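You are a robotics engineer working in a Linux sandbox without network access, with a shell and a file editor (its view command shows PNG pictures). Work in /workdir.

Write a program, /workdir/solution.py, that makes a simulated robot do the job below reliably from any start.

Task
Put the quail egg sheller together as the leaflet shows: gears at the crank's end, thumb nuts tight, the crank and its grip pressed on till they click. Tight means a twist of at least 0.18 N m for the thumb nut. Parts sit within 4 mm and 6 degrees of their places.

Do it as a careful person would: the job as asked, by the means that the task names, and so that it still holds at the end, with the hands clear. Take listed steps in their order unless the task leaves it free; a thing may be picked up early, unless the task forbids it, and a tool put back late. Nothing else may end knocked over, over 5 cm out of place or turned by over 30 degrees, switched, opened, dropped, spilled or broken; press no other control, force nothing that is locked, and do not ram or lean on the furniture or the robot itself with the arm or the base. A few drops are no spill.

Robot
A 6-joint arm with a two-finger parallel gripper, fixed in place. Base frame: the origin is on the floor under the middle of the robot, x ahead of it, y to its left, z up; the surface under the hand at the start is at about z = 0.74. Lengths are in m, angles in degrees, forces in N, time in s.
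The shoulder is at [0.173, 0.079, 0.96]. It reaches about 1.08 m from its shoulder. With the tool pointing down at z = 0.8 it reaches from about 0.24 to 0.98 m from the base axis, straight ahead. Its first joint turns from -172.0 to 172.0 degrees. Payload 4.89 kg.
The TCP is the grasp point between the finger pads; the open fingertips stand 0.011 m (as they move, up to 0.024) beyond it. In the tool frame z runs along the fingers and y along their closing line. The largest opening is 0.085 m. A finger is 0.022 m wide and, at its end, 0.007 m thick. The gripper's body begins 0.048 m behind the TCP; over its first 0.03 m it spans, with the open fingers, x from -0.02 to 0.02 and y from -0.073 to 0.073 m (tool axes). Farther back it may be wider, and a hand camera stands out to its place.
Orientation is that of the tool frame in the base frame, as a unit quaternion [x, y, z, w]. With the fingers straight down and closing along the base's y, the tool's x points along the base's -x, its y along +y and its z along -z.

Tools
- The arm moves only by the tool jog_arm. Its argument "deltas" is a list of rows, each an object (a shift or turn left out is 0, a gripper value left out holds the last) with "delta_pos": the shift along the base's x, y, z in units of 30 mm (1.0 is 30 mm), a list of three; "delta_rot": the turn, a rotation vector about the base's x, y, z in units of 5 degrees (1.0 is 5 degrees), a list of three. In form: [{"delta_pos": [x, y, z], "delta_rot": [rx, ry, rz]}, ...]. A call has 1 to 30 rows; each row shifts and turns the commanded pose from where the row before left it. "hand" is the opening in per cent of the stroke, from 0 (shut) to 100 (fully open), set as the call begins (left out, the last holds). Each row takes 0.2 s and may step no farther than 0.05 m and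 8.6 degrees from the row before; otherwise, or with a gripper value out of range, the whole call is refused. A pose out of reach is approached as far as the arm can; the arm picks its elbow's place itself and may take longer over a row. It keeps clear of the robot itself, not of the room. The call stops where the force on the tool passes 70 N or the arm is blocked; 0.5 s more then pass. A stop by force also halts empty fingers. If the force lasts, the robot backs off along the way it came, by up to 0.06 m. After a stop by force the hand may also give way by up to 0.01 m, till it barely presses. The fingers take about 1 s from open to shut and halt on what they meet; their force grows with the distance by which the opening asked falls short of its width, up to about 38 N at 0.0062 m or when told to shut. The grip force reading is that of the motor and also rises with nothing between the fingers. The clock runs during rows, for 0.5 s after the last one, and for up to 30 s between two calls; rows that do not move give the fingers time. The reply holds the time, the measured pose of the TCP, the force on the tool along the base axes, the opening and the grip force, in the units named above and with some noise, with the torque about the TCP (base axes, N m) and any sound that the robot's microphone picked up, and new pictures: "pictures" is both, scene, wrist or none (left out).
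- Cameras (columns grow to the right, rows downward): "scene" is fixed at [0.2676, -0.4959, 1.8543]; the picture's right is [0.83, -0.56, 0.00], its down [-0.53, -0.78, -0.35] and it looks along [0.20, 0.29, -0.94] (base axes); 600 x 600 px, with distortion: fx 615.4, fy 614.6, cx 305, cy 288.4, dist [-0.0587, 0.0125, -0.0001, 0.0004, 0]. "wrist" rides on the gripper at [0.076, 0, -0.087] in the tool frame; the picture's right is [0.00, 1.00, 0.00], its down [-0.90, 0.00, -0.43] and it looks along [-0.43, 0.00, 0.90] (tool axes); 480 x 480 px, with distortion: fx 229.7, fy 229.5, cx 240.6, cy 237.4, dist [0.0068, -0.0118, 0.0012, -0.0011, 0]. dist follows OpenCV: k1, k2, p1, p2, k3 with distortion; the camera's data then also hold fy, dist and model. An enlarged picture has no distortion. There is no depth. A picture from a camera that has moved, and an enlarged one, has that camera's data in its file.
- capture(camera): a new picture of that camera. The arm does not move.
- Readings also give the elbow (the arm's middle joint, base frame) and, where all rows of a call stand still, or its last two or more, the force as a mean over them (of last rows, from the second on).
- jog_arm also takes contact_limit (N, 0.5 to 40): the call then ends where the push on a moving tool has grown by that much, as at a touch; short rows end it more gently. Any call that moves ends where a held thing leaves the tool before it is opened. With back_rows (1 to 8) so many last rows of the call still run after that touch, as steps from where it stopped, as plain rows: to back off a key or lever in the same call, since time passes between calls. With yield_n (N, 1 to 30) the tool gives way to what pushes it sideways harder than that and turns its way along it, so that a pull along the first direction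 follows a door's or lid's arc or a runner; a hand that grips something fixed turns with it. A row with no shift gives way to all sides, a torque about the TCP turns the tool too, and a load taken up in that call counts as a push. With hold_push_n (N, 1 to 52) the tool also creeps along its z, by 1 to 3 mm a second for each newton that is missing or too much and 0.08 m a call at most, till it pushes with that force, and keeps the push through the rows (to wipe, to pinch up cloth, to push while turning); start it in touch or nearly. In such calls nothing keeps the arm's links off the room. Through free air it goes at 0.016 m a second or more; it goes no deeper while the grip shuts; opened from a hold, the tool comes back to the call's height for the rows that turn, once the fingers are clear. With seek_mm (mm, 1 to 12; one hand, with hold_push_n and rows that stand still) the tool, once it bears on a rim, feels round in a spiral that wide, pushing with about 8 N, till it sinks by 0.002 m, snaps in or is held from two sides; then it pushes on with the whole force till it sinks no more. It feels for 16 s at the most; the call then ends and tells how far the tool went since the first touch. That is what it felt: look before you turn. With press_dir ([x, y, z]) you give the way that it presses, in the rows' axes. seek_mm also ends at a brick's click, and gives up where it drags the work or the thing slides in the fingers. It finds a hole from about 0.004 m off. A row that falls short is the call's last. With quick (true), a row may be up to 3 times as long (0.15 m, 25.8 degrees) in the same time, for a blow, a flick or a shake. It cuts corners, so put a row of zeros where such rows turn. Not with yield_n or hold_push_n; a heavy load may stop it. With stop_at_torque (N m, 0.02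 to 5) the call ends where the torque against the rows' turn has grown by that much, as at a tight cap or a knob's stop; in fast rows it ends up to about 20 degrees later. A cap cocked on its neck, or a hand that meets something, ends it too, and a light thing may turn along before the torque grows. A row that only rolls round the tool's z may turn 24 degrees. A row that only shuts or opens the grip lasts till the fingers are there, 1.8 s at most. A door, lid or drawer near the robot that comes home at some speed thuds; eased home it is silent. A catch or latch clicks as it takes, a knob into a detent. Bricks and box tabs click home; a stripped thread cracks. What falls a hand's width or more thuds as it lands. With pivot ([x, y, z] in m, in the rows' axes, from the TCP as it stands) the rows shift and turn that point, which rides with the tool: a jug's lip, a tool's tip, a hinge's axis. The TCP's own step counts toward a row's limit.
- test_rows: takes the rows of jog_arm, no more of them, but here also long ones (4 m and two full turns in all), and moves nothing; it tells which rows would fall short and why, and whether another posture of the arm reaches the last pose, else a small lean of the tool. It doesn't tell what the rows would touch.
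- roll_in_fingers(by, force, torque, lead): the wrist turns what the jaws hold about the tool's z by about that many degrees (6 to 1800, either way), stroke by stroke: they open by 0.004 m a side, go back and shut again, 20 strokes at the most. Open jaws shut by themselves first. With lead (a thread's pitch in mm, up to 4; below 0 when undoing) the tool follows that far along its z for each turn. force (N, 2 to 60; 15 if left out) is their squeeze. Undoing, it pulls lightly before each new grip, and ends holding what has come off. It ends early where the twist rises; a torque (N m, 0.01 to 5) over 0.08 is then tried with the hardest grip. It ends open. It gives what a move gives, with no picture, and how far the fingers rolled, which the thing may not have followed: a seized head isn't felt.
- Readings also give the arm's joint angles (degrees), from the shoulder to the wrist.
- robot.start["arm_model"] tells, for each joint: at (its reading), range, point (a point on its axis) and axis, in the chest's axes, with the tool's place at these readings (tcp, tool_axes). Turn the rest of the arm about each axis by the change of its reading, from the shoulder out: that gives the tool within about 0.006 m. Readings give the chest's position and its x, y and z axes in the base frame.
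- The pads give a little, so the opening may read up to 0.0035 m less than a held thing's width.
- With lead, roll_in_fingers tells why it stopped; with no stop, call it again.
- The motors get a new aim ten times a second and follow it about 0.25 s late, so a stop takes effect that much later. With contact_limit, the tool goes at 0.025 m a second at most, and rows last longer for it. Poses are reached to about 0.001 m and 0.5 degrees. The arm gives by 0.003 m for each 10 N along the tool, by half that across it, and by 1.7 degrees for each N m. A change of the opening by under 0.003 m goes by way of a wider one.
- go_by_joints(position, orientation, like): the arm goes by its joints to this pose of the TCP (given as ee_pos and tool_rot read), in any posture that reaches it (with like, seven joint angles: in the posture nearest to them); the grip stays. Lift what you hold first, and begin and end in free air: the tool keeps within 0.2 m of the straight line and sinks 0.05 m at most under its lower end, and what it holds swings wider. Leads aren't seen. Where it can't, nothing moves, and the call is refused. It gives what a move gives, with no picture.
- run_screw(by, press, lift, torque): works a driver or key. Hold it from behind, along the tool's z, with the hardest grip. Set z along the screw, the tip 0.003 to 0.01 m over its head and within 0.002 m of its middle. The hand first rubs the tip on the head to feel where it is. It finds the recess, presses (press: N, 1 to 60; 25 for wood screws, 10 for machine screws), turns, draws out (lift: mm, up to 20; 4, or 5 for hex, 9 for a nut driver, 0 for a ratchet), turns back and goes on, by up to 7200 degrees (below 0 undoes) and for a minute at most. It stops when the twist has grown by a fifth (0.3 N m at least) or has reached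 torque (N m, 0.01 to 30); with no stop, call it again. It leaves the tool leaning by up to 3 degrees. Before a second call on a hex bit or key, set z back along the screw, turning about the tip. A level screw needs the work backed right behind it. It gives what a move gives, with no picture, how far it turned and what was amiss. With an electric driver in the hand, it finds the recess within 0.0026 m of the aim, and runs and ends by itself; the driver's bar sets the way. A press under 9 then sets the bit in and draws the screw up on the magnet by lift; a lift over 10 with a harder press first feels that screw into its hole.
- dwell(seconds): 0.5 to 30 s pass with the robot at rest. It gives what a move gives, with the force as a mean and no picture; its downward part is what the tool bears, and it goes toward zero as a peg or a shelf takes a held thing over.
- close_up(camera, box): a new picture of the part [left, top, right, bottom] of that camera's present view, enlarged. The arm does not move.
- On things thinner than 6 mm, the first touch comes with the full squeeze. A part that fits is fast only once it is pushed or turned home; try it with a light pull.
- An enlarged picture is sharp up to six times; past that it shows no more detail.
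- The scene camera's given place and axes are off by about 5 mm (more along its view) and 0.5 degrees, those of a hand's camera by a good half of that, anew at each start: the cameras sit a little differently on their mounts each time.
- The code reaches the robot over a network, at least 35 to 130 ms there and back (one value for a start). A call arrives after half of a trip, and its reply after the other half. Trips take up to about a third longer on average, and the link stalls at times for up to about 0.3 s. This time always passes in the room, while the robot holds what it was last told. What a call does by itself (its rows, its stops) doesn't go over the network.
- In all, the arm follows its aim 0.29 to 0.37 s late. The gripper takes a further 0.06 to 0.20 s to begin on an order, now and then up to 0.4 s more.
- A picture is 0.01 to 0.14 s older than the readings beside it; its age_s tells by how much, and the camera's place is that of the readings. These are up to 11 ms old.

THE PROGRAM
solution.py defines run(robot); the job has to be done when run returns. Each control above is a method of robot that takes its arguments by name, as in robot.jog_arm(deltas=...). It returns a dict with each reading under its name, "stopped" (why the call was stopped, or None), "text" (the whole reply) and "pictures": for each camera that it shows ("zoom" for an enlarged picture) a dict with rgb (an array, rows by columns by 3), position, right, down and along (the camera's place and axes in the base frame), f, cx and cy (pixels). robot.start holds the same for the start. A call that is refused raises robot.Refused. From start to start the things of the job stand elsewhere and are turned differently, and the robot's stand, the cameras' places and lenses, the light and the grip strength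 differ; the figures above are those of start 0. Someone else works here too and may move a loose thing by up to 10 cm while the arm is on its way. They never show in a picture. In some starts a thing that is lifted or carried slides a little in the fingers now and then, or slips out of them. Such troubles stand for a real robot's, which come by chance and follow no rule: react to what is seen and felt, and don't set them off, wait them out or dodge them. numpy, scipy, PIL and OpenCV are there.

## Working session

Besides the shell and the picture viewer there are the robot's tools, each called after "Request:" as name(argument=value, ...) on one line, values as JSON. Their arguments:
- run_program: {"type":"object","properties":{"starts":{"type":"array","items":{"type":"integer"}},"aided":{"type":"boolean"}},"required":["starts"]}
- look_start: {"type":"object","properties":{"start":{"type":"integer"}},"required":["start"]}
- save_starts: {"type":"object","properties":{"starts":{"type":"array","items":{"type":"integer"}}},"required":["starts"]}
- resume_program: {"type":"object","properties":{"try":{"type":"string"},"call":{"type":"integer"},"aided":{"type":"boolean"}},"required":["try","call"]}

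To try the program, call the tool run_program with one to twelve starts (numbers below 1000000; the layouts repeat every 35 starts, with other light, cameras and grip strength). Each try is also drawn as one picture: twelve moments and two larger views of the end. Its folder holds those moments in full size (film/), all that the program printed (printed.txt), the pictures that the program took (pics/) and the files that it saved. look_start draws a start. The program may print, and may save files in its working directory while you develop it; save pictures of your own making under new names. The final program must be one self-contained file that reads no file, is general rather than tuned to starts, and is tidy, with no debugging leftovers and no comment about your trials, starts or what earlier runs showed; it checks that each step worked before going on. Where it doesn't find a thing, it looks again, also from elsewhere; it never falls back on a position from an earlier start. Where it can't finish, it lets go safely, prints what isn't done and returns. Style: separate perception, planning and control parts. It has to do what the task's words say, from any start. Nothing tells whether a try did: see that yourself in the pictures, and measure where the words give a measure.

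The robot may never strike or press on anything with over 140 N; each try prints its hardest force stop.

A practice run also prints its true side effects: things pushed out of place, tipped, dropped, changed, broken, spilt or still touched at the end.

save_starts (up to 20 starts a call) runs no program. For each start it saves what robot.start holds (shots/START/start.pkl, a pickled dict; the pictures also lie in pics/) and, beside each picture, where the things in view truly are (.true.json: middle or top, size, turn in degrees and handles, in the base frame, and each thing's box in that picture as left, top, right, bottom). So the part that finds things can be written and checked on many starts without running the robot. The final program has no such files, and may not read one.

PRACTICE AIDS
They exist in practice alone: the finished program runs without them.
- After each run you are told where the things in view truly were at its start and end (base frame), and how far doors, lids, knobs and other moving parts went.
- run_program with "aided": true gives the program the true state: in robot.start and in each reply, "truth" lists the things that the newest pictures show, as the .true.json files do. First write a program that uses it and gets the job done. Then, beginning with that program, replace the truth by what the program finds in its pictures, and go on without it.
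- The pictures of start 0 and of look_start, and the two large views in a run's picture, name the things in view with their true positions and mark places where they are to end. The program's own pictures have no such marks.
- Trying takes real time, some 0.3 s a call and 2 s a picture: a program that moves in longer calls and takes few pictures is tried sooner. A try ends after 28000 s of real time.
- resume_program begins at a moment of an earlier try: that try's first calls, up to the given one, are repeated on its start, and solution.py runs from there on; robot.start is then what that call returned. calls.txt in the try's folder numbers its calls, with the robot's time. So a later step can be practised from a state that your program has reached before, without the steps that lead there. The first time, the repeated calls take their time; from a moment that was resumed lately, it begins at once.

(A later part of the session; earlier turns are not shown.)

```bash
cd /workdir; cat src/g_grasp.py
```

```text
@dataclass(eq=False)
class Grasp:
    """A way to hold a part: the tool's pose in the part's own frame, and the width between the pads."""
    pose: np.ndarray
    width: float
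    cost: float = 0.0
    fitting: bool = True        # the part can be fitted when it is held so

    @property
    def by_edges(self):
        """Whether it spans a flat-lying pane, which the fingertips must reach right down to the ground for."""
        return self.width > FULL_GAP - 10


def pinches(centre, width, depths, cost=0.0, closing=Y, approach=-Z, pitches=(0,), asides=(0,), fitting=True):
    """Grasps across a point, with the fingertips so deep beyond it and pitched about the closing line."""
    level = from_axes(np.cross(closing, approach), approach, centre)
    return [Grasp(level @ turn(Y * pitch) @ shift(aside, 0, depth - fingertip(width)) @ turn(Z * half), width,
                  cost + 0.4 * (depths[0] - depth) + 0.2 * abs(aside), fitting)
            for depth, pitch, aside, half in itertools.product(depths, pitches, asides, (0, 180))]


def turning_pinches(centre, width, depths, closing=Y):
    """Slanted grasps, by which a part can be laid on another side."""
    pitches = [side * pitch for pitch in (30, 45, 60, 90, 120, 135, 150) for side in (1, -1)] + [180]
    return pinches(centre, width, depths, 2.0, closing, pitches=pitches, asides=(0, 4, -4), fitting=False)


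def roller_pinches(middle, width):
    return [grasp for x in (0, -16, 16, -34, 34)
            for grasp in pinches((middle + x, 0, 0), width, (5, 3.5), abs(x) / 10)
            + pinches((middle + x, 0, 0), width, (2.2,), 5 + abs(x) / 10)]


def edge_pinches():
    """Grasps across a fallen pane: slanted ones to stand it on end by, and upright ones to move it by."""
    ways = [(0, (25, 40, 55), 4), (22, (25, 40, 55), 10), (0, (0,), 4), (35, (0,), 6), (-60, (0,), 7), (60, (0,), 7)]
    return [grasp for x, pitches, cost in ways
            for grasp in pinches((x, 0, 40.1), 80, (4, -0.5), cost, -Z, Y, pitches, (11,), False)]


SLANTS = (15, -15, 30, -30)
GRASPS = {
    "catcher": (pinches((0, 0, 36), 55, (12, 8)) + pinches((0, 0, 36), 55, (10,), 2, pitches=SLANTS)
                + pinches((0, 25, 32), 3.4, (7,), 5, unit([0, 1, -0.125]), unit([0, -0.125, -1]))
                + turning_pinches((0, 0, 32), 54, (10, 5, 0))),
    "pan": (pinches((0, 0, 10), 58, (4, 1)) + pinches((0, 28, 10), 2, (4, 1), 2)
            + turning_pinches((0, 0, 9), 58, (4, 0))),
    "roller": roller_pinches(4, 22),
    "spiral": roller_pinches(9, 19),
    "pane": pinches((0, 0, 74), 3, (7, 5, 3)) + pinches((0, 0, 74), 3, (7, 4), 4, pitches=(45, 32)) + edge_pinches(),
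    "cover": pinches((-24, 4, 15), 16, (7.5, 4)) + pinches((-24, 4, 15), 16, (3,), 3, pitches=SLANTS),
    "nut": pinches((0, 0, 11), 27.4, (5.5, 3)) + turning_pinches((0, 0, 10), 27.4, (5, 2, 0)),
    "shaft": (pinches((0, 0, 100), 14, (9,))
              + pinches((0, 0, 100), 14, (5, 2, 0), 3, pitches=(*SLANTS, 45, -45, 60, -60), asides=(0, 4, -4))
              + turning_pinches((0, 0, 86), 14, (5, 2)) + turning_pinches((0, 0, 33), 14, (4,))),
    "hopper": (pinches((0, 0, 28), 54, (6, 0)) + pinches((0, 0, 28), 54, (6,), 2, pitches=SLANTS)
               + pinches((0, 25.2, 35), 3.6, (6,), 5) + turning_pinches((0, 0, 23), 54, (8, 3))),
    "crank": (pinches((0, 0, 9), 21.6, (6, 3)) + turning_pinches((0, 0, 8), 21.6, (4, 1))
              + turning_pinches((16.5, 0, 7), 54.6, (3, 0, -2), X)),
    "stopper": (pinches((0, 0, 18), 15.7, (5, 3)) + pinches((0, 0, 19), 15.7, (4, 2), 2, pitches=SLANTS)
                + turning_pinches((0, 0, 8.7), 53.7, (6, 2))),
    "grip": pinches((0, 0, 15), 17.9, (7, 2)) + turning_pinches((0, 0, 13), 17.9, (5, 2, 0)),
}


@functools.lru_cache(maxsize=None)
def grasps_of(kind, fitting):
    """The grasps, the best first, in which the hand keeps clear of the part and, if asked, can fit it."""
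    return [grasp for grasp in sorted(GRASPS[kind.name], key=lambda grasp: grasp.cost) if grasp.fitting >= fitting
            and hand_clearance(grasp.pose, min(grasp.width + 6, FULL_GAP), kind.shape.points) >= 0.5]


@dataclass
class Reach:
    """A grasp at one pose of its part, how far the fingers can open there, and how far above it they must stay."""
    grasp: Grasp
    pose: np.ndarray
    opening: float
    rise: float = 0.0
    cost: float = 0.0

    @property
    def tool(self):
        return self.pose @ self.grasp.pose


@dataclass
class Step:
    """One part's way into the sheller."""
    name: str
    kind: str
    base: str                   # the step whose part it sits on
    place: np.ndarray           # its pose on that part
    gates: tuple                # heights over the seat at which it enters something, the highest first
    guided: float = 2.5         # the height from which it can go nowhere but to its seat
    finish: str = None          # "screw" or "click"

    def seat(self, world):
        return world.seated[self.base].pose @ self.place


def leaflet_steps(far):
    """The steps in the leaflet's order; of a pair, the part on the frame's far side (y = ±1) comes first."""
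    def pair(kind, place, *rest):
        return [Step(f"{which} {kind}", kind, "frame", shift(side * place[0], side * place[1], place[2]), *rest)
                for which, side in (("first", far), ("second", -far))]

    return [Step("catcher", "catcher", "frame", shift(*RING, FLOOR), (7,)),
            Step("pan", "pan", "frame", shift(z=FLOOR), (WALL_TOP - FLOOR, 4.5)),
            *pair("roller", (0, ROLLER_Y, ROLLER_Z), (59, 50, 14), 8),
            Step("spiral", "spiral", "frame", shift(0, SPIRAL_Y, SPIRAL_Z), (38, 30, 24), 10),
            *pair("pane", (0, PANE_Y, FLOOR), (WALL_TOP - FLOOR,), 45),
            Step("cover", "cover", "frame", shift(z=WALL_TOP), (STUD_TOP - WALL_TOP,), 10),
            *pair("nut", (*STUD, COVER_TOP), (STUD_TOP - COVER_TOP, 7), 9, "screw"),
            Step("shaft", "shaft", "frame", shift(*BUSH, FLOOR), (COVER_TOP - FLOOR, 64, 16.5, 10.5), 12),
            Step("hopper", "hopper", "cover", shift(*MOUTH, -2.3), (7.3,)),
            Step("crank", "crank", "shaft", shift(z=108), (12,), 14, "click"),
            Step("stopper", "stopper", "hopper", shift(z=34.3), (7.5,)),
            Step("grip", "grip", "crank", shift(CRANK_ARM, 0, 8.5), (16.5,), 18.5, "click")]


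class Site:
    """Some poses of a thing (each with a cost) at which the hand may take it up or let it go."""

    def __init__(self, planner, thing, poses, taking, rises=(0,)):
        self.kinematics, self.table, self.poses, self.rises = planner.kinematics, planner.world.table, poses, rises
        self.slacks, self.least = ((9, 5, 3), 1.0) if taking else ((6, 3, 1.8), 0.4)
        centre, others = poses[0][0][:3, 3], planner.world.without(thing)
        x, y = np.mgrid[-160:160:4, -160:160:4].reshape(2, -1) + centre[:2, None]
        points = np.concatenate([np.column_stack([x, y, np.full(x.size, self.table)])]
                                + [other.points for other in others])
        self.all_round = cKDTree(points[::8])
        points = points[length(points - centre) < 230]
        self.obstacles = points[points[:, 2] > ground(points, others, self.table) - 1]

    def best(self, grasp):
        """The best reach for a grasp that the hand has room for and the arm gets to, or None."""
        options, best = [], None
        for pose, cost in self.poses:
            tool = pose @ grasp.pose
            lean = angle_between(tool[:3, 2], -Z)
            if lean < 63:
                cost += (lean / 35) ** 2 + abs(lean_and_yaw(tool)[1] - heading(tool[:3, 3])) / 250
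                options += [(cost + 0.4 * rise, pose, rise) for rise in self.rises]
        for cost, pose, rise in sorted(options, key=lambda option: option[0]):
            if best and best.cost < cost + 1.5:
                break
            cramp, opening = self._opening(shift(z=rise) @ pose @ grasp.pose, grasp.width)
            if cost + cramp < (best.cost if best else np.inf) and self._within_reach(pose @ grasp.pose):
                best = Reach(grasp, pose, opening, rise, cost + cramp)
        return best

    def _opening(self, tool, width):
        """How cramped the hand is at a pose, and how far it had best open there."""
        options = [(np.inf, width)]
        for slack in self.slacks if hand_clearance(tool, width, self.obstacles) >= self.least else ():
            opening = min(width + 2 * slack, FULL_GAP)
            room = min(hand_clearance(tool @ shift(z=-back), opening, self.obstacles) for back in (0, 20, STAND_OFF))
            if room >= self.least:
                options.append((6 / (room + 0.5) + 6 / slack, opening))
            if room > 4:
                break
        return min(options)

    def _within_reach(self, tool):
        joints, beyond = self.kinematics.posture(tool), (shift(z=90) @ tool, tool @ shift(z=-STAND_OFF))
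        if joints is None or any(self.kinematics.posture(pose) is None for pose in beyond):
            return False
        wrist = self.kinematics.wrist(joints)
        return min(self.all_round.query(wrist)[0].min(), wrist[:, 2].min() - self.table) > WRIST_RADIUS + 8


class Planner:
    """Chooses grasps, places to lay things down and places to look from."""

    def __init__(self, kinematics, world, eye):
        self.kinematics, self.world, self.eye = kinematics, world, eye

    def terrain(self, margin=15, floor=35):
        return Terrain(self.world.without(), self.world.table + floor, margin)

    def start_site(self, thing, pose):
        return Site(self, thing, [(pose @ like, 0.0) for like in thing.kind.likes(15)], True)

    def transfer(self, thing, goal, fitting, spoilt=()):
        """The best pair of reaches that takes a thing to a site, or None; spoilt grasps are the last choice."""
        start, best, lowest = self.start_site(thing, thing.pose), None, np.inf
        for grasp in grasps_of(thing.kind, fitting):
            cost = grasp.cost + 3 * spoilt.count(grasp)
            take = cost + 3 <= lowest and start.best(grasp)
            leave = take and goal.best(grasp)
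            if leave and cost + take.cost + leave.cost < lowest:
                best, lowest = (take, leave), cost + take.cost + leave.cost
        return best

    def seat_site(self, thing, step, near=None):
        """A part's seat as a site; if a pose is given, the part is best turned as it is there."""
        poses = [step.seat(self.world) @ like for like in thing.kind.likes(10 if thing.kind.long else 15)]
        rises = [rise for rise in (0, 3, 6, 9) if rise < step.guided and not (rise and step.finish)]
        return Site(self, thing, [(pose, 0.0 if near is None else turned(pose, near) / 10) for pose in poses],
                    False, rises)

    def to_seat(self, thing, step, spoilt=()):
        return self.transfer(thing, self.seat_site(thing, step), True, spoilt)

    def prop_sites(self, thing):
        """The sites at which a thing's holder can prop it up."""
        for holder, prop in itertools.product(self.world.all(thing.kind.holder), thing.kind.props):
            yield Site(self, thing, [(holder.pose @ prop @ like, 0.0) for like in thing.kind.likes()], False)

    def open_sites(self, thing):
        """Sites in the open for a thing, the right way up first, and best turned otherwise than it is now."""
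        kind, place = thing.kind, self.free_place(thing)
        ups = [*kind.ups] + [-up for up in kind.ups if kind.thin] + [turn(tilt)[:3, 2] for tilt in kind.topples]
        terrain = Terrain(self.world.without(thing), self.world.table, 5)
        for up in sorted(ups, key=lambda up: angle_between(up, kind.ups[0])):
            stance = Stance(kind.shape, swing(up, Z)).pose
            poses = [shift(*place) @ turn(Z * yaw) @ stance for yaw in range(0, 360, 30)]
            yield Site(self, thing, [(pose, 3.0 * (kind.apart(pose, thing.pose)[1] < 70)
                                      - terrain.headroom(apply(pose, kind.shape.points))) for pose in poses], False)

    def to_free_place(self, thing, spoilt=(), step=None):
        """Reaches that lay a thing down elsewhere, as nearly the right way up as one move can."""
        seat = step and self.seat_site(thing, step)
        onward = [grasp for grasp in grasps_of(thing.kind, True) if seat and seat.best(grasp)]
        for site in itertools.chain(self.prop_sites(thing), self.open_sites(thing)):
            if self.transfer(thing, site, False):
                site.poses = [(pose, cost + 20 * (not any(map(self.start_site(thing, pose).best, onward))))
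                              for pose, cost in site.poses]
                return self.transfer(thing, site, False, spoilt)
        return None

    def free_place(self, thing):
        """A point on level ground near a thing and in easy reach, with room all round it."""
        world, others = self.world, self.world.without(thing)
        x, y = np.mgrid[250:900:5, -850:450:5]
        points = np.column_stack([x.ravel(), y.ravel(), np.zeros(x.size)])
        points[:, 2] = ground(points, others, world.table)
        hull = cv2.convexHull(np.concatenate([other.points[:, :2] for other in others if other.kind.level])
                              .astype(np.float32))
        inside = cv2.fillConvexPoly(np.zeros(x.shape, np.uint8), ((hull - (250, -850)) / 5)[..., ::-1].astype(int), 1)
        heights = points[:, 2].reshape(x.shape)
        even = (inside > 0) & (ndimage.maximum_filter(heights, 5) == ndimage.minimum_filter(heights, 5))
        bare = Terrain(others, world.table, 0).under(points).reshape(x.shape) < world.table + BOARD + 2
        level_room, free_room = (5 * ndimage.distance_transform_edt(mask).ravel() - thing.kind.shape.radius
                                 for mask in (even, bare))
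        stretch = np.maximum(np.abs(length(points[:, :2] - self.kinematics.points[0, :2]) - 600) - 130, 0)
        merit = (3 * np.minimum(level_room, 25) + np.minimum(free_room, 90) + 5 * np.minimum(free_room, 0)
                 - 0.05 * length(points - thing.centre) - stretch)
        return points[np.where((even & bare).ravel(), merit, -np.inf).argmax()]

    def shown(self, tool, screens, points, others):
        """The share of the points that the camera would see; the screens ride with the tool."""
        return self.eye.camera(tool, [apply(tool, screen) for screen in screens]).shows(points, others).mean()

    def viewpoints(self, thing, yaw, farther=0):
        """Three tool poses from which the empty hand's camera sees a thing from different sides."""
        terrain, others = self.terrain(), screens_near(thing, self.world.without())
        level = tool_pose((0, 0, 0), heading(thing.centre) + np.clip(wrapped(yaw - heading(thing.centre)), -100, 100))
        fingers, options = [hand_triangles(FULL_GAP)], []
        for side, slant in itertools.product(range(0, 360, 30), (0.38, 0.15, 0.65)):
            way = unit(slant * towards(side) - Z)
            aimed = swing(level[:3, :3] @ unit([-0.08, 0, 1]), way) @ level
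            for distance in np.array([250, 310, 400]) + thing.kind.shape.radius / 2 + farther:
                tool = shift(*thing.centre - distance * way - (aimed @ CAMERA_IN_TOOL)[:3, 3]) @ aimed
                if self.roomy(tool, terrain):
                    merit = self.shown(tool, fingers, thing.points[:60], others) - abs(slant - 0.38) - distance / 2000
                    options.append((merit, way, tool))
                    break
        if len(options) < 3:
            return [tool for _, _, tool in options]
        merits, ways, tools = map(np.array, zip(*options))
        threes = np.array(list(itertools.combinations(range(len(options)), 3)))
        apart = length(ways[threes] - ways[np.roll(threes, 1, axis=1)]).min(1)
        return list(tools[threes[(merits[threes].sum(1) + 4 * np.minimum(apart, 0.6)).argmax()]])

    def roomy(self, tool, terrain):
        """Whether the arm gets to a pose with its open hand and its wrist well above the terrain."""
        joints = self.kinematics.posture(tool)
        if joints is None:
            return False
        balls = self.kinematics.wrist(joints)[:, None] + WRIST_RADIUS * np.array([X, -X, Y, -Y, -Z])
        return terrain.headroom(np.concatenate([apply(tool, hand_points(FULL_GAP)), *balls])) > 35

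    def side_views(self, tool, body, screens, sheller):
        """Two poses, turned like the tool, from which the camera sees the sheller past the held part."""
        terrain, poses = self.terrain(), []
        ahead, aside = unit(tool[:3, 0] * (1, 1, 0)), unit(tool[:3, 1] * (1, 1, 0))
        for side in (1, -1):
            options = []
            for forward, sideways in itertools.product((-110, -55, 0, 55), (50, 110)):
                pose = shift(*forward * ahead + side * sideways * aside + 30 * Z) @ tool
                pose = shift(z=max(25 - terrain.headroom(apply(pose, body)), 0)) @ pose
                if self.kinematics.posture(pose) is not None:
                    merit = self.shown(pose, screens, sheller.points[:80], ())
                    options.append((merit - length(pose[:3, 3] - tool[:3, 3]) / 1000, pose))
            poses += [pose for _, pose in sorted(options, key=lambda option: -option[0])[:1]]
        return poses
```

```bash
cd /workdir; cat src/h_arm.py
```

```text
# ==================================================================================================
# Control: the arm, and the hand with what it holds
# ==================================================================================================

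class Trouble(Exception):
    """Something did not go as planned; the step can be tried again."""


class Arm:
    """Moves the arm and the fingers, and keeps their latest readings."""

    def __init__(self, robot, kinematics):
        self.robot, self.kinematics = robot, kinematics
        self._read(robot.start)
        self.aim = self.pose        # the commanded pose, from which the next row goes on
        self.held_gap = None        # the opening at which the fingers shut on what they hold

    def _read(self, reply):
        self.pose = shift(*1000 * np.array(reply["ee_pos"]))
        self.pose[:3, :3] = Rotation.from_quat(reply["tool_rot"]).as_matrix()
        self.gap = 1000 * reply["finger_gap"]
        self.force = np.array(reply.get("mean force", reply["contact_force"]))
        self.joints = np.array(reply["joint angles"])[self.kinematics.moving]
        self.heard, self.rolled = str(reply.get("heard", "")), reply.get("fingers rolled", 0.0)

    def _call(self, control, **arguments):
        try:
            reply = control(**arguments)
        except self.robot.Refused as refusal:
            raise Trouble(f"the robot refused a move ({refusal})") from refusal
        self._read(reply)
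        return reply["stopped"] or ""

    def _unloaded(self):
        """Where the tool would be if nothing pushed on it."""
        along = self.pose[:3, 2]
        return shift(*-0.15 * (self.force + (self.force @ along) * along)) @ self.pose

    def _astray(self, aim):
        return length(self._unloaded()[:3, 3] - aim[:3, 3]) > 4 or turned(self.pose, aim) > 2

    def _aim_after(self, path, stopped, options):
        """The commanded pose after a call, from the rows and the readings together."""
        if "force on the tool changed" in stopped:
            return nearest_on(path, self.pose[:3, 3])
        if stopped or self._astray(path[-1]) or "hold_push_n" in options:
            return self._unloaded()
        slow = "contact_limit" in options or length(path[-1][:3, 3] - path[0][:3, 3]) < 10
        return blend(path[-1], self.pose, 0.0 if length(self.force + Z) > 2.5 else 0.3 if slow else 0.08)

    def follow(self, poses, opening=None, **options):
        """Goes through the poses, a row for each; gives why it was stopped, if it was."""
        if opening is not None:
            options["hand"], self.held_gap = float(np.clip(100 * opening / FULL_GAP, 0, 100)), None
        for first in range(0, len(poses), 30):
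            path = [self.aim, *poses[first:first + 30]]
            rows = [{"delta_pos": ((there[:3, 3] - here[:3, 3]) / 30).tolist(),
                     "delta_rot": (rotation_vector(there @ inverse(here)) / 5).tolist()}
                    for here, there in zip(path, path[1:])]
            stopped = self._call(self.robot.jog_arm, deltas=rows, **options)
            if not stopped and "hold_push_n" not in options and self._astray(path[-1]):
                stopped = self._call(self.robot.jog_arm, deltas=[{}] * 3)
            self.aim = self._aim_after(path, stopped, options)
            if self.held_gap and self.gap < max(self.held_gap - 12, 0.4 * self.held_gap):
                self.held_gap = None
                raise Trouble("it has slipped out of the fingers")
            if stopped:
                return stopped
        return ""

    def line(self, goal, step=45.0, **options):
        return self.follow(straight(self.aim, goal, step), **options)

    def rest(self, rows, **options):
        return self.follow([self.aim] * rows, **options)

    def travel(self, goal, body, terrain, opening=None):
        """Goes to a pose over whatever stands between; the body is what rides with the tool."""
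        joints = self.kinematics.posture(goal)
        if joints is None:
            raise Trouble("a pose is out of the arm's reach")
        for _ in range(2):
            change = joints - self.joints
            stopped = self.follow(route(self.aim, goal, change[0] - change[-1], body, terrain, 22) + [goal], opening)
            if length(goal[:3, 3] - self.pose[:3, 3]) < 6 and turned(goal, self.pose) < 3:
                return
            if "force" in stopped or "blocked" in stopped:
                break
        raise Trouble(f"the arm did not arrive ({stopped})")

    def press(self, force, **options):
        """Pushes down with a force for a moment; gives whether a click was heard."""
        self.rest(8, hold_push_n=force, **options)
        return "snap" in self.heard or "click" in self.heard

    def ease_off(self):
        for _ in range(3):
            if length(self.force) > 3.5:
                self.follow([self.pose] * 3)

    def roll(self, angle, **options):
        """Turns what the fingers hold, stroke by stroke, and ends open; gives why it stopped, if it did."""
        stopped = self._call(self.robot.roll_in_fingers, by=angle, **options)
        self.aim, self.held_gap = self.pose, None
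        return stopped


class Hand:
    """The arm with its camera and whatever it holds, moving among the known things."""

    def __init__(self, robot):
        kinematics = Kinematics(robot.start)
        self.arm, self.eye, self.world = Arm(robot, kinematics), Eye(robot), World()
        self.planner = Planner(kinematics, self.world, self.eye)
        self.hold = None        # the held part's pose in the tool frame
        self.taken = None       # the reach by which it was taken up

    @property
    def grasp(self):
        return Grasp(inverse(self.hold), self.taken.grasp.width)

    def body(self):
        """Points of the hand and the held part, in the tool frame."""
        held = self.world.held
        if held is None:
            return np.concatenate([hand_points(FULL_GAP), hand_points(45), hand_points(10)])
        return np.concatenate([hand_points(round(self.arm.gap)), apply(self.hold, held.kind.shape.points[:400])])

    def screens(self, with_part=True):
        """What stands in the camera's view, in the tool frame."""
        held = self.world.held if with_part else None
        return [hand_triangles(self.arm.gap)] + ([apply(self.hold, held.kind.shape.triangles)] if held else [])

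    def go(self, goal, opening=None):
        """Travels to a pose; the fingers open wider only once they are above everything."""
        arm, terrain = self.arm, self.planner.terrain()
        sunk = -terrain.headroom(apply(arm.aim, self.body()))
        if opening is not None and opening > arm.gap + 3 and sunk > 0:
            arm.line(shift(z=sunk) @ arm.aim, 20)
        arm.travel(goal, self.body(), terrain, opening)

    def shoot(self, points, margin, with_part=True):
        tool = self.arm.pose
        return self.eye.shoot(tool, [apply(tool, screen) for screen in self.screens(with_part)], points[:300], margin)

    def visit(self, poses, points, margin, opening=None):
        """Pictures of some points from these poses, the nearest first."""
        views, poses = [], list(poses)
        if not poses:
            raise Trouble("there is no place in reach to look from")
        while poses:
            poses.sort(key=lambda pose: length(pose[:3, 3] - self.arm.pose[:3, 3]) + 4 * turned(pose, self.arm.pose))
            self.go(poses.pop(0), opening)
            views.append(self.shoot(points, margin))
        return views

    def look_round(self, thing, margin):
        """Pictures of a thing, and of a margin round it, from three sides."""
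        poses = self.planner.viewpoints(thing, lean_and_yaw(self.arm.pose)[1], max(margin - 60, 0))
        return self.visit(poses, thing.points, margin, FULL_GAP)

    def take(self, thing, reach):
        """Grasps a thing, after a last look at it from just above."""
        arm, kind = self.arm, thing.kind
        self.go(reach.tool @ shift(z=-STAND_OFF), reach.opening)
        view, screens = self.shoot(thing.points, 10), screens_near(thing, self.world.without())
        pose = refine([view], kind.shape, reach.pose, screens, Doubt((1, 1, 0.1), (0.05, 0.05, 0.3)), (1, 0.5, 0.3))
        if quality([view], kind, pose, screens) < 0.5 * thing.quality or kind.apart(pose, reach.pose)[0] > 3:
            raise Trouble(f"the {kind.name} has been moved")
        tool = blend(reach.pose, pose, 0.5) @ reach.grasp.pose
        if not arm.line(tool @ shift(z=-24), 5, contact_limit=5):
            arm.line(tool, 2.5, contact_limit=5)
        if length(arm.pose[:3, 3] - tool[:3, 3]) > 3:
            arm.line(arm.aim @ shift(z=-30), 10)
            self.world.stale = True
            raise Trouble(f"the fingers met something on the way to the {kind.name}")
        if reach.grasp.by_edges and arm.line(shift(z=-7) @ arm.aim, 0.4, contact_limit=2.5):
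            arm.line(shift(z=1.2) @ arm.aim)
        arm.rest(1, opening=0)
        self.world.held, self.taken, self.hold = thing, reach, inverse(reach.grasp.pose)
        self.hold[[0, 2], 3] += (inverse(arm.pose) @ tool)[[0, 2], 3]
        if not max(reach.grasp.width - 5, 0.3 * reach.grasp.width) < arm.gap < reach.grasp.width + 4:
            self.release(reach.opening)
            raise Trouble(f"the fingers did not close on the {kind.name}")
        arm.held_gap = arm.gap

    def lift(self):
        """Draws the held part straight up, out of whatever is round it; lets go of it if it is stuck."""
        arm, start = self.arm, self.arm.aim
        sunk = -self.planner.terrain(0, 0).headroom(apply(start @ self.hold, self.world.held.kind.shape.points))
        if arm.line(shift(z=max(sunk + 8, 20)) @ start, 4.5, contact_limit=9):
            arm.line(start, 2, contact_limit=15)
            self.release(self.taken.opening)
            raise Trouble("it does not come up")

    def look_at_held(self):
        """Measures how the held part lies in the fingers; gives the view, which also shows what is under it."""
        arm, held = self.arm, self.world.held
        points = apply(arm.pose @ self.hold, held.kind.shape.points[:150])
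        view = self.shoot(np.concatenate([points, points - 45 * Z]), 25, False)
        seen = in_fingers(view, held.kind, arm.pose @ self.hold, arm.pose @ shift(z=fingertip(arm.gap) - 6))
        if seen.quality < 0.25:
            raise Trouble("it is not in the fingers as it was")
        held.pose, held.quality, self.hold = seen.pose, seen.quality, inverse(arm.pose) @ seen.pose
        view.screens.append(held.triangles)
        return view

    def lower(self, tool, gates, floor, guided):
        """Lowers the held part towards a tool pose, feeling for the gates; gives whether it got to where it is guided."""
        arm, kind = self.arm, self.world.held.kind
        limit, pace, probe = (2.2, 0.6, 0.8) if kind.long and kind.axis is not Z else (4, 1, 1.2)
        nudge, pull, tried, depths = np.zeros(3), np.zeros(3), [], []

        def sink():
            top, aim = arm.aim[2, 3] - tool[2, 3], shift(*nudge) @ tool
            heights = descent(top, floor, (*gates, 0), pace, 12 if kind.thin else 2)
            return arm.follow([shift(z=height) @ aim for height in heights], contact_limit=limit)

        def back_off():
            raised = shift(z=2.5) @ arm.aim
            arm.follow([raised, shift(*nudge[:2], raised[2, 3] - tool[2, 3]) @ tool])

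        above = shift(z=arm.aim[2, 3] - tool[2, 3]) @ tool
        arm.follow(straight(arm.aim, above, 5) + [above] * 3, contact_limit=6)
        weight = arm.force
        for _ in range(24):
            if not sink() or arm.pose[2, 3] - tool[2, 3] < guided:
                return True
            arm.follow([shift(z=-probe) @ arm.aim] * 4)
            felt, height = arm.force - weight, arm.pose[2, 3] - tool[2, 3]
            if depths and height < min(depths) - 3:
                tried, depths = [], []
            if length(felt) < 0.7:
                continue
            tried, depths = tried + [nudge], depths + [height]
            if len(tried) > (7 if kind.long else 12):
                break
            pull = pull + np.clip(0.4 * felt, -1, 1) * (1, 1, 0)
            nudge = next_nudge(pull, tried)
            back_off()
        if tried:
            nudge = tried[np.argmin(depths)]
            back_off()
            sink()
        return arm.pose[2, 3] - tool[2, 3] < guided + 2.5

    def release(self, opening):
        """Opens the fingers and draws them back along themselves."""
        arm, thing = self.arm, self.world.held
        arm.ease_off()
        thing.pose, self.world.held = arm.pose @ self.hold, None
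        arm.rest(1, opening=opening)
        arm.line(arm.aim @ shift(z=-30), 5, contact_limit=10)

    def put_down(self, reach):
        """Sets the held part down gently at a reach's pose."""
        self.go(shift(z=40) @ reach.pose @ self.grasp.pose)
        with contextlib.suppress(Trouble):
            self.look_at_held()
        self.lower(reach.pose @ self.grasp.pose, (20, 14, 7) if self.world.held.kind.long else (5,), -12, 3)
        self.release(reach.opening)

    def let_go(self):
        """Gets the hand empty without letting anything fall, and notes where a lost part may lie."""
        arm, thing = self.arm, self.world.held
        if thing and arm.held_gap:
            with contextlib.suppress(Trouble):
                self.lift()
                sites = () if thing.kind.long else self.planner.open_sites(thing)
                self.put_down(next(filter(None, (site.best(self.grasp) for site in sites)), self.taken))
        if self.world.held and arm.held_gap:
            with contextlib.suppress(Trouble):
                arm.line(shift(z=self.world.table - arm.aim[2, 3]) @ arm.aim, 3, contact_limit=4)
                self.release(arm.gap + 8)
        if self.world.held:
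            thing.pose, thing.quality = arm.pose @ self.hold, 0.0
            thing.pose = shift(z=-max(self.planner.terrain(0, 0).headroom(thing.points), 0)) @ thing.pose
            self.world.held = None

    def withdraw(self):
        """Raises the empty hand clear of everything."""
        with contextlib.suppress(Trouble):
            room = self.planner.terrain().headroom(apply(self.arm.aim, self.body()))
            self.arm.line(shift(z=max(40 - room, 0)) @ self.arm.aim, 5, contact_limit=10)
```

```bash
cd /workdir; cat src/f_kin.py; cat src/e_eye.py; cat src/b_tkinds.py
```

```text
# ==================================================================================================
# Planning: the arm's reach, clearance, paths and grasps
# ==================================================================================================

DOWN = from_axes(-X, -Z, np.zeros(3))
WRIST_RADIUS = 60.0
STAND_OFF = 42.0                # from so far back the hand comes straight on to a part


def tool_pose(position, yaw, pitch=0.0):
    """The tool pointing down, pitched towards its camera's side and then turned about the vertical."""
    return shift(*position) @ turn(Z * yaw) @ turn(Y * pitch) @ DOWN


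def lean_and_yaw(pose):
    """Splits a tool pose's turn into a lean (a rotation vector) and a turn about the vertical."""
    lean = swing(-Z, pose[:3, 2])
    return rotation_vector(lean), heading(-(inverse(lean) @ pose)[:3, 0])


class Kinematics:
    """The arm's joints, from the model that the robot gives of itself."""

    def __init__(self, start):
        model = start["arm_model"]
        chest = from_axes(start["chest axes"][0], start["chest axes"][2],
                          np.array(start["chest position"]) * 1000)
        self.moving = np.flatnonzero(length(np.array(model["axis"])) > 0.5)
        self.axes = unit(np.array(model["axis"])[self.moving] @ chest[:3, :3].T)
        self.points = apply(chest, np.array(model["point"])[self.moving] * 1000)
        self.zero = np.array(model["at"])[self.moving]
        self.limits = np.array(model["range"])[self.moving]
        self.tool = chest @ from_axes(model["tool_axes"][0], model["tool_axes"][2],
                                      np.array(model["tcp"]) * 1000)

    def forward(self, joints):
        """The tool's pose, and each joint's place and axis."""
        chain, points, axes = np.eye(4), [], []
        for axis, point, angle in zip(self.axes, self.points, joints - self.zero):
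            points.append(apply(chain, point))
            axes.append(chain[:3, :3] @ axis)
            chain = chain @ turn(axis * angle, point)
        return chain @ self.tool, np.array(points), np.array(axes)

    def solve(self, goal, joints):
        """The joint angles for a pose, in the posture of the given ones; None if out of reach."""
        for _ in range(30):
            pose, points, axes = self.forward(joints)
            error = np.r_[(goal[:3, 3] - pose[:3, 3]) / 300,
                          cv2.Rodrigues(goal[:3, :3] @ pose[:3, :3].T)[0][:, 0]]
            if length(error) < 3e-3:
                return joints
            jacobian = np.column_stack([np.cross(axes, pose[:3, 3] - points) / 300, axes]).T
            step = np.linalg.solve(jacobian.T @ jacobian + 1e-4 * np.eye(6), jacobian.T @ error)
            joints = joints + np.degrees(step) / max(1.0, np.abs(step).max() / 0.5)
        return None

    def posture(self, goal):
        """The joint angles for a pose, with the elbow up and well within their ranges, or None."""
        swung = heading(goal[:3, 3] - self.points[0]) - heading(self.tool[:3, 3] - self.points[0])
        spun = lean_and_yaw(goal)[1] - lean_and_yaw(self.tool)[1]
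        joints = self.solve(goal, self.zero + [swung, 0, 0, 0, 0, swung - spun])
        if joints is None:
            return None
        joints[-1] = wrapped(joints[-1])
        room = np.minimum(joints - self.limits[:, 0], self.limits[:, 1] - joints)
        return joints if np.all(room > (8, 8, 4, 8, 8, 14)) and min(joints[[2, 4]]) > 18 else None

    def wrist(self, joints):
        """Points along the forearm's end and the wrist, each the middle of a ball of WRIST_RADIUS."""
        points = self.forward(joints)[1]
        return np.array([(points[2] + 3 * points[3]) / 4, points[3], points[3:5].mean(0), points[4], points[5]])


@functools.lru_cache(maxsize=None)
def hand_planes(gap):
    """The planes that bound the hand's pieces, as seven rows of coefficients for each piece."""
    pieces = []
    for corners, x0, x1 in hand_pieces(gap):
        corners = np.asarray(corners, float)
        normals = unit(np.roll(corners, -1, axis=0) - corners)[:, ::-1] * (1, -1)
        planes = [(0, *normal, -normal @ corner) for normal, corner in zip(normals, corners)
                  if abs(corner[0]) > 1e-6 or normal[0] > -0.99]
        pieces.append(np.resize([(-1, 0, 0, x0), (1, 0, 0, -x1), *planes], (7, 4)))
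    return np.array(pieces, np.float32)


def hand_clearance(tool, gap, points):
    """How far, up to 15 mm, the hand at a pose and an opening keeps from all these points."""
    x, y, z = apply(inverse(tool), points).T
    near = (np.abs(x - 20) < 95) & (np.abs(y) < 92) & (z < 40)
    folded = np.array([x[near], np.abs(y[near]), z[near], np.ones(near.sum())], np.float32)
    return (hand_planes(round(gap, 1)) @ folded).max(1).min(initial=15.0)


@functools.lru_cache(maxsize=None)
def hand_points(gap):
    """Points along the edges of the hand's pieces."""
    half = np.array([(x, *corner) for corners, x0, x1 in hand_pieces(gap) for corner in corners
                     for x in np.linspace(x0, x1, 2 + int((x1 - x0) / 20))])
    return np.concatenate([half, half * (1, -1, 1)])


class Terrain:
    """The height of whatever stands on the table, widened by a margin."""
    CELL, CORNER, SIZE = 5.0, np.array([-200.0, -1200.0]), 420

    def __init__(self, things, table, margin=15):
        heights = np.full((self.SIZE, self.SIZE), table)
        for thing in things:
            np.maximum.at(heights, self._cells(thing.points), thing.points[:, 2])
        self.heights = ndimage.maximum_filter(heights, 2 * int(margin / self.CELL) + 1)

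    def _cells(self, points):
        return tuple(np.clip((points[:, :2] - self.CORNER) / self.CELL, 0, self.SIZE - 1).astype(int).T)

    def under(self, points):
        return self.heights[self._cells(points)]

    def headroom(self, points):
        return (points[:, 2] - self.under(points)).min()


def straight(start, end, step=45.0):
    """Poses along a line, no farther apart than a step and than a row may turn."""
    count = int(max(length(end[:3, 3] - start[:3, 3]) / step, turned(start, end) / 8)) + 1
    return [blend(start, end, (index + 1) / count) for index in range(count)]


def route(start, goal, spin, body, terrain, headroom):
    """Poses from start to goal that turn by about the spin and keep the body over the terrain."""
    (lean, yaw), (goal_lean, goal_yaw) = lean_and_yaw(start), lean_and_yaw(goal)
    spin = spin + wrapped(goal_yaw - yaw - spin)
    way = goal[:3, 3] - start[:3, 3]
    count = 3 * (int(max(length(way) / 42, (abs(spin) + length(goal_lean - lean)) / 7.5)) + 1)
    poses = [shift(*start[:3, 3] + share * way) @ turn(lean + share * (goal_lean - lean))
             @ turn(Z * (yaw + share * spin)) @ DOWN for share in np.linspace(0, 1, count + 1)]
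    needs = ndimage.maximum_filter1d([pose[2, 3] + headroom - terrain.headroom(apply(pose, body))
                                      for pose in poses], 7)
    arch = np.minimum(np.maximum.accumulate(needs), np.maximum.accumulate(needs[::-1])[::-1])
    stops = [shift(z=max(height - pose[2, 3], 0)) @ pose for pose, height in zip(poses, arch)][::3]
    path = straight(start, stops[0]) + stops[:1] if stops[0][2, 3] > start[2, 3] + 1 else []
    for here, there in zip(stops, stops[1:]):
        path += straight(here, there)
    return path + (stops[-1:] + straight(stops[-1], goal, 25) if stops[-1][2, 3] > goal[2, 3] else [])


def descent(top, bottom, gates, pace, doubt):
    """Heights from top to bottom, a row for each: at the slow pace near the gates, else in long strides."""
    heights = []
    while top > bottom:
        near = any(-doubt - 1 < top - gate < doubt + 4 for gate in gates)
        top = max(top - (pace if near else 4), bottom)
        heights.append(top)
    return heights


def nearest_on(path, point):
    """The pose along a path that comes nearest to a point."""
    poses = []
    for here, there in zip(path, path[1:]):
        way = there[:3, 3] - here[:3, 3]
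        poses.append(blend(here, there, np.clip((point - here[:3, 3]) @ way / (way @ way + 1e-9), 0, 1)))
    return min(poses, key=lambda pose: length(pose[:3, 3] - point))


def next_nudge(pull, tried):
    """The small sideways shift, not yet tried, that lies nearest to where the felt forces point."""
    nudges = [0.9 * (a * X + b * towards(60)) for a, b in itertools.product(range(-3, 4), repeat=2)]
    return min((nudge for nudge in nudges if all(length(nudge - other) > 0.1 for other in tried)),
               key=lambda nudge: length(nudge - pull) + 0.3 * length(nudge))


# ==================================================================================================
# Perception: the hand camera, and what is known of the table
# ==================================================================================================

class Eye:
    """Takes pictures with the hand camera."""

    def __init__(self, robot):
        self.robot, self.mount = robot, Mount()
        self.width = robot.start["pictures"]["wrist"]["rgb"].shape[1]
        self.whole = self.take((0, 0), 1, ())

    def take(self, corner, share, screens):
        """A square part of the view; its corner and its side are shares of the whole width."""
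        box = np.r_[corner, np.add(corner, share)] * self.width
        reply = self.robot.close_up(camera="wrist", box=np.round(box).tolist())
        return View(reply["pictures"]["zoom"], self.mount, screens)

    def camera(self, tool, screens):
        """The camera as it would be with the tool at a pose."""
        return Camera(tool @ CAMERA_IN_TOOL, self.whole.f, self.whole.middle, self.whole.size, self.mount, screens)

    def shoot(self, tool, screens, points, margin):
        """A picture that shows as much as it can of these points and a margin round them."""
        camera = self.camera(tool, screens)
        spread = (points[:, None] + margin * np.array([X, -X, Y, -Y])).reshape(-1, 3)
        pixels = np.clip(camera.project(spread) / self.width, 0, 1)
        share = max(np.ptp(pixels, axis=0).max(), 1 / 6)
        return self.take(np.clip((pixels.min(0) + pixels.max(0) - share) / 2, 0, 1 - share), share, screens)


class World:
    """The things on the table, the parts already in the frame and the part in the hand."""

    def __init__(self):
        self.table = ROUGH_TABLE
        self.things = []
        self.seated = {}
        self.held = None
        self.stale = False      # something was not as it is noted here, so all should be looked at again

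    def all(self, name):
        return [thing for thing in self.things if thing.kind.name == name]

    def loose(self, name):
        return [thing for thing in self.all(name) if thing not in self.seated.values()]

    def without(self, *things):
        """The things that stand or lie somewhere, but for these."""
        return [thing for thing in self.things if thing not in things and thing is not self.held]

    @property
    def frame(self):
        return self.seated["frame"]

    def sheller(self):
        """The frame and the parts in it as one thing."""
        to_frame = inverse(self.frame.pose)
        shape = Shape(*[apply(to_frame, thing.triangles) for thing in self.seated.values()])
        return Thing(Kind("sheller", {}, heights=(0,), shape=shape), self.frame.pose)

    def move_sheller(self, pose):
        """Notes a new pose of the frame, and with it of all that is in it or on it."""
        to_frame, corners = inverse(self.frame.pose), self.frame.kind.shape.corners
        for thing in self.without():
            centre = apply(to_frame, thing.centre)
            if thing in self.seated.values() or np.all(((corners.min(0) < centre) & (centre < corners.max(0)))[:2]):
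                thing.pose = pose @ to_frame @ thing.pose
        self.frame.pose = pose


@dataclass(eq=False)
class Kind:
    """A sort of thing: how it looks, how it can lie and which turns leave it the same."""
    name: str
    paint: dict                 # the least share of it that shows in each colour
    ups: tuple = (Z,)           # its own directions that can point up at rest, the usual one first
    axis: np.ndarray = None     # it is round about this axis
    flips: tuple = ()           # half a turn about each of these leaves it the same
    count: int = 1
    heights: tuple = (0, BOARD)     # of its lowest point over the table, as a rule
    yaws: tuple = (0, 360)      # the range of its heading
    topples: tuple = ()         # tilts (rotation vectors) from which it falls back the right way up
    bears: bool = False         # other things lie on it
    holder: str = None          # the thing that can hold it upright
    holds: tuple = ()           # its poses there
    props: tuple = ()           # and those of them in which it can be stood up again after a fall
    shape: Shape = None

    def __post_init__(self):
        self.shape = self.shape or SHAPES[self.name]

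    @property
    def long(self):
        return self.shape.radius > 50

    @property
    def thin(self):
        return np.ptp(self.shape.corners, axis=0).min() < 5

    @property
    def level(self):
        """Whether it always stands flat on the table."""
        return len(self.heights) == 1

    def likes(self, step=360):
        """The turns that leave it the same, in such steps where it is round."""
        if self.axis is not None:
            return [turn(self.axis * angle) for angle in range(0, 360, step)]
        return [np.eye(4)] + [turn(flip * 180, self.shape.centre) for flip in self.flips]

    def nearest_like(self, pose, other):
        """Of the poses that look the same as this one, the one least turned from the other."""
        if self.axis is None:
            return min((pose @ like for like in self.likes()), key=lambda like: turned(like, other))
        like = swing(other[:3, :3] @ self.axis, pose[:3, :3] @ self.axis) @ other
        like[:3, 3] = pose[:3, 3]
        return like

    def apart(self, pose, other):
        """How far, and by what angle, two poses of it are apart."""
        centre = self.shape.centre
        return length(apply(pose, centre) - apply(other, centre)), turned(self.nearest_like(pose, other), other)


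def on_end(*leans):
    """A pane's poses on the rack where it stands on a short edge between a clip and the back wall."""
    return tuple(shift(x, 132.1 - lean / 4.5, BOARD + 0.3) @ turn(X * -lean) @ turn(Y * -90) @ shift(82.9, 0, -40)
                 for lean in leans for x in CLIPS)


KINDS = {kind.name: kind for kind in [
    Kind("frame", {"pale": 0.5}, heights=(0,)),
    Kind("leaflet", {"pale": 0.4}, heights=(0,), yaws=(-130, -50)),
    Kind("rack", {"wood": 0.4}, heights=(0,), bears=True),
    Kind("board", {"wood": 0.4}, heights=(0,), bears=True),
    Kind("cover", {"red": 0.8}, (Z, unit([-0.15, 0, -1]))),
    Kind("pane", {"teal": 0.3}, (Y,), flips=(X, Y, Z), count=2, holder="rack",
         holds=(shift(4, 87, BOARD), shift(4, 119, BOARD), *on_end(12, 16)), props=on_end(8)),
    Kind("roller", {"orange": 0.7}, axis=X, heights=(0, BOARD, 20), count=2),
    Kind("spiral", {"pale": 0.5, "pink": 0.07}, axis=X, heights=(-2.5, 5, 15)),
    Kind("pan", {"grey": 0.6}, (Z, -Z), flips=(Z,), topples=(Y * 62,)),
    Kind("catcher", {"blue": 0.8}, (Z, unit([1, 0, 0.11]), -Z), axis=Z),
    Kind("stopper", {"red": 0.8}, (Z, unit([-0.61, 0, -0.79]), -Z), axis=Z, topples=(Y * 50,)),
    Kind("hopper", {"pale": 0.5}, (Z, X, -Z), axis=Z),
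    Kind("shaft", {"grey": 0.2}, (X,), axis=Z, holder="board", holds=(shift(*SOCKET, BOARD),)),
    Kind("crank", {"dark": 0.7}, (Z, unit([-0.12, 1, 0]), unit([-0.12, -1, 0]), unit([0.2, 0, -1])),
         topples=(X * 38, X * -38)),
    Kind("nut", {"dark": 0.6}, (Z, X, -Z), axis=Z, count=2),
    Kind("grip", {"red": 0.8}, (Z, X, -Z), axis=Z),
]}


@dataclass(eq=False)
class Thing:
    kind: Kind
    pose: np.ndarray
    quality: float = 0.0        # how well the pictures bore it out when it was last seen

    @property
    def centre(self):
        return apply(self.pose, self.kind.shape.centre)

    @property
    def points(self):
        return apply(self.pose, self.kind.shape.points)

    @property
    def triangles(self):
        return apply(self.pose, self.kind.shape.triangles)
```

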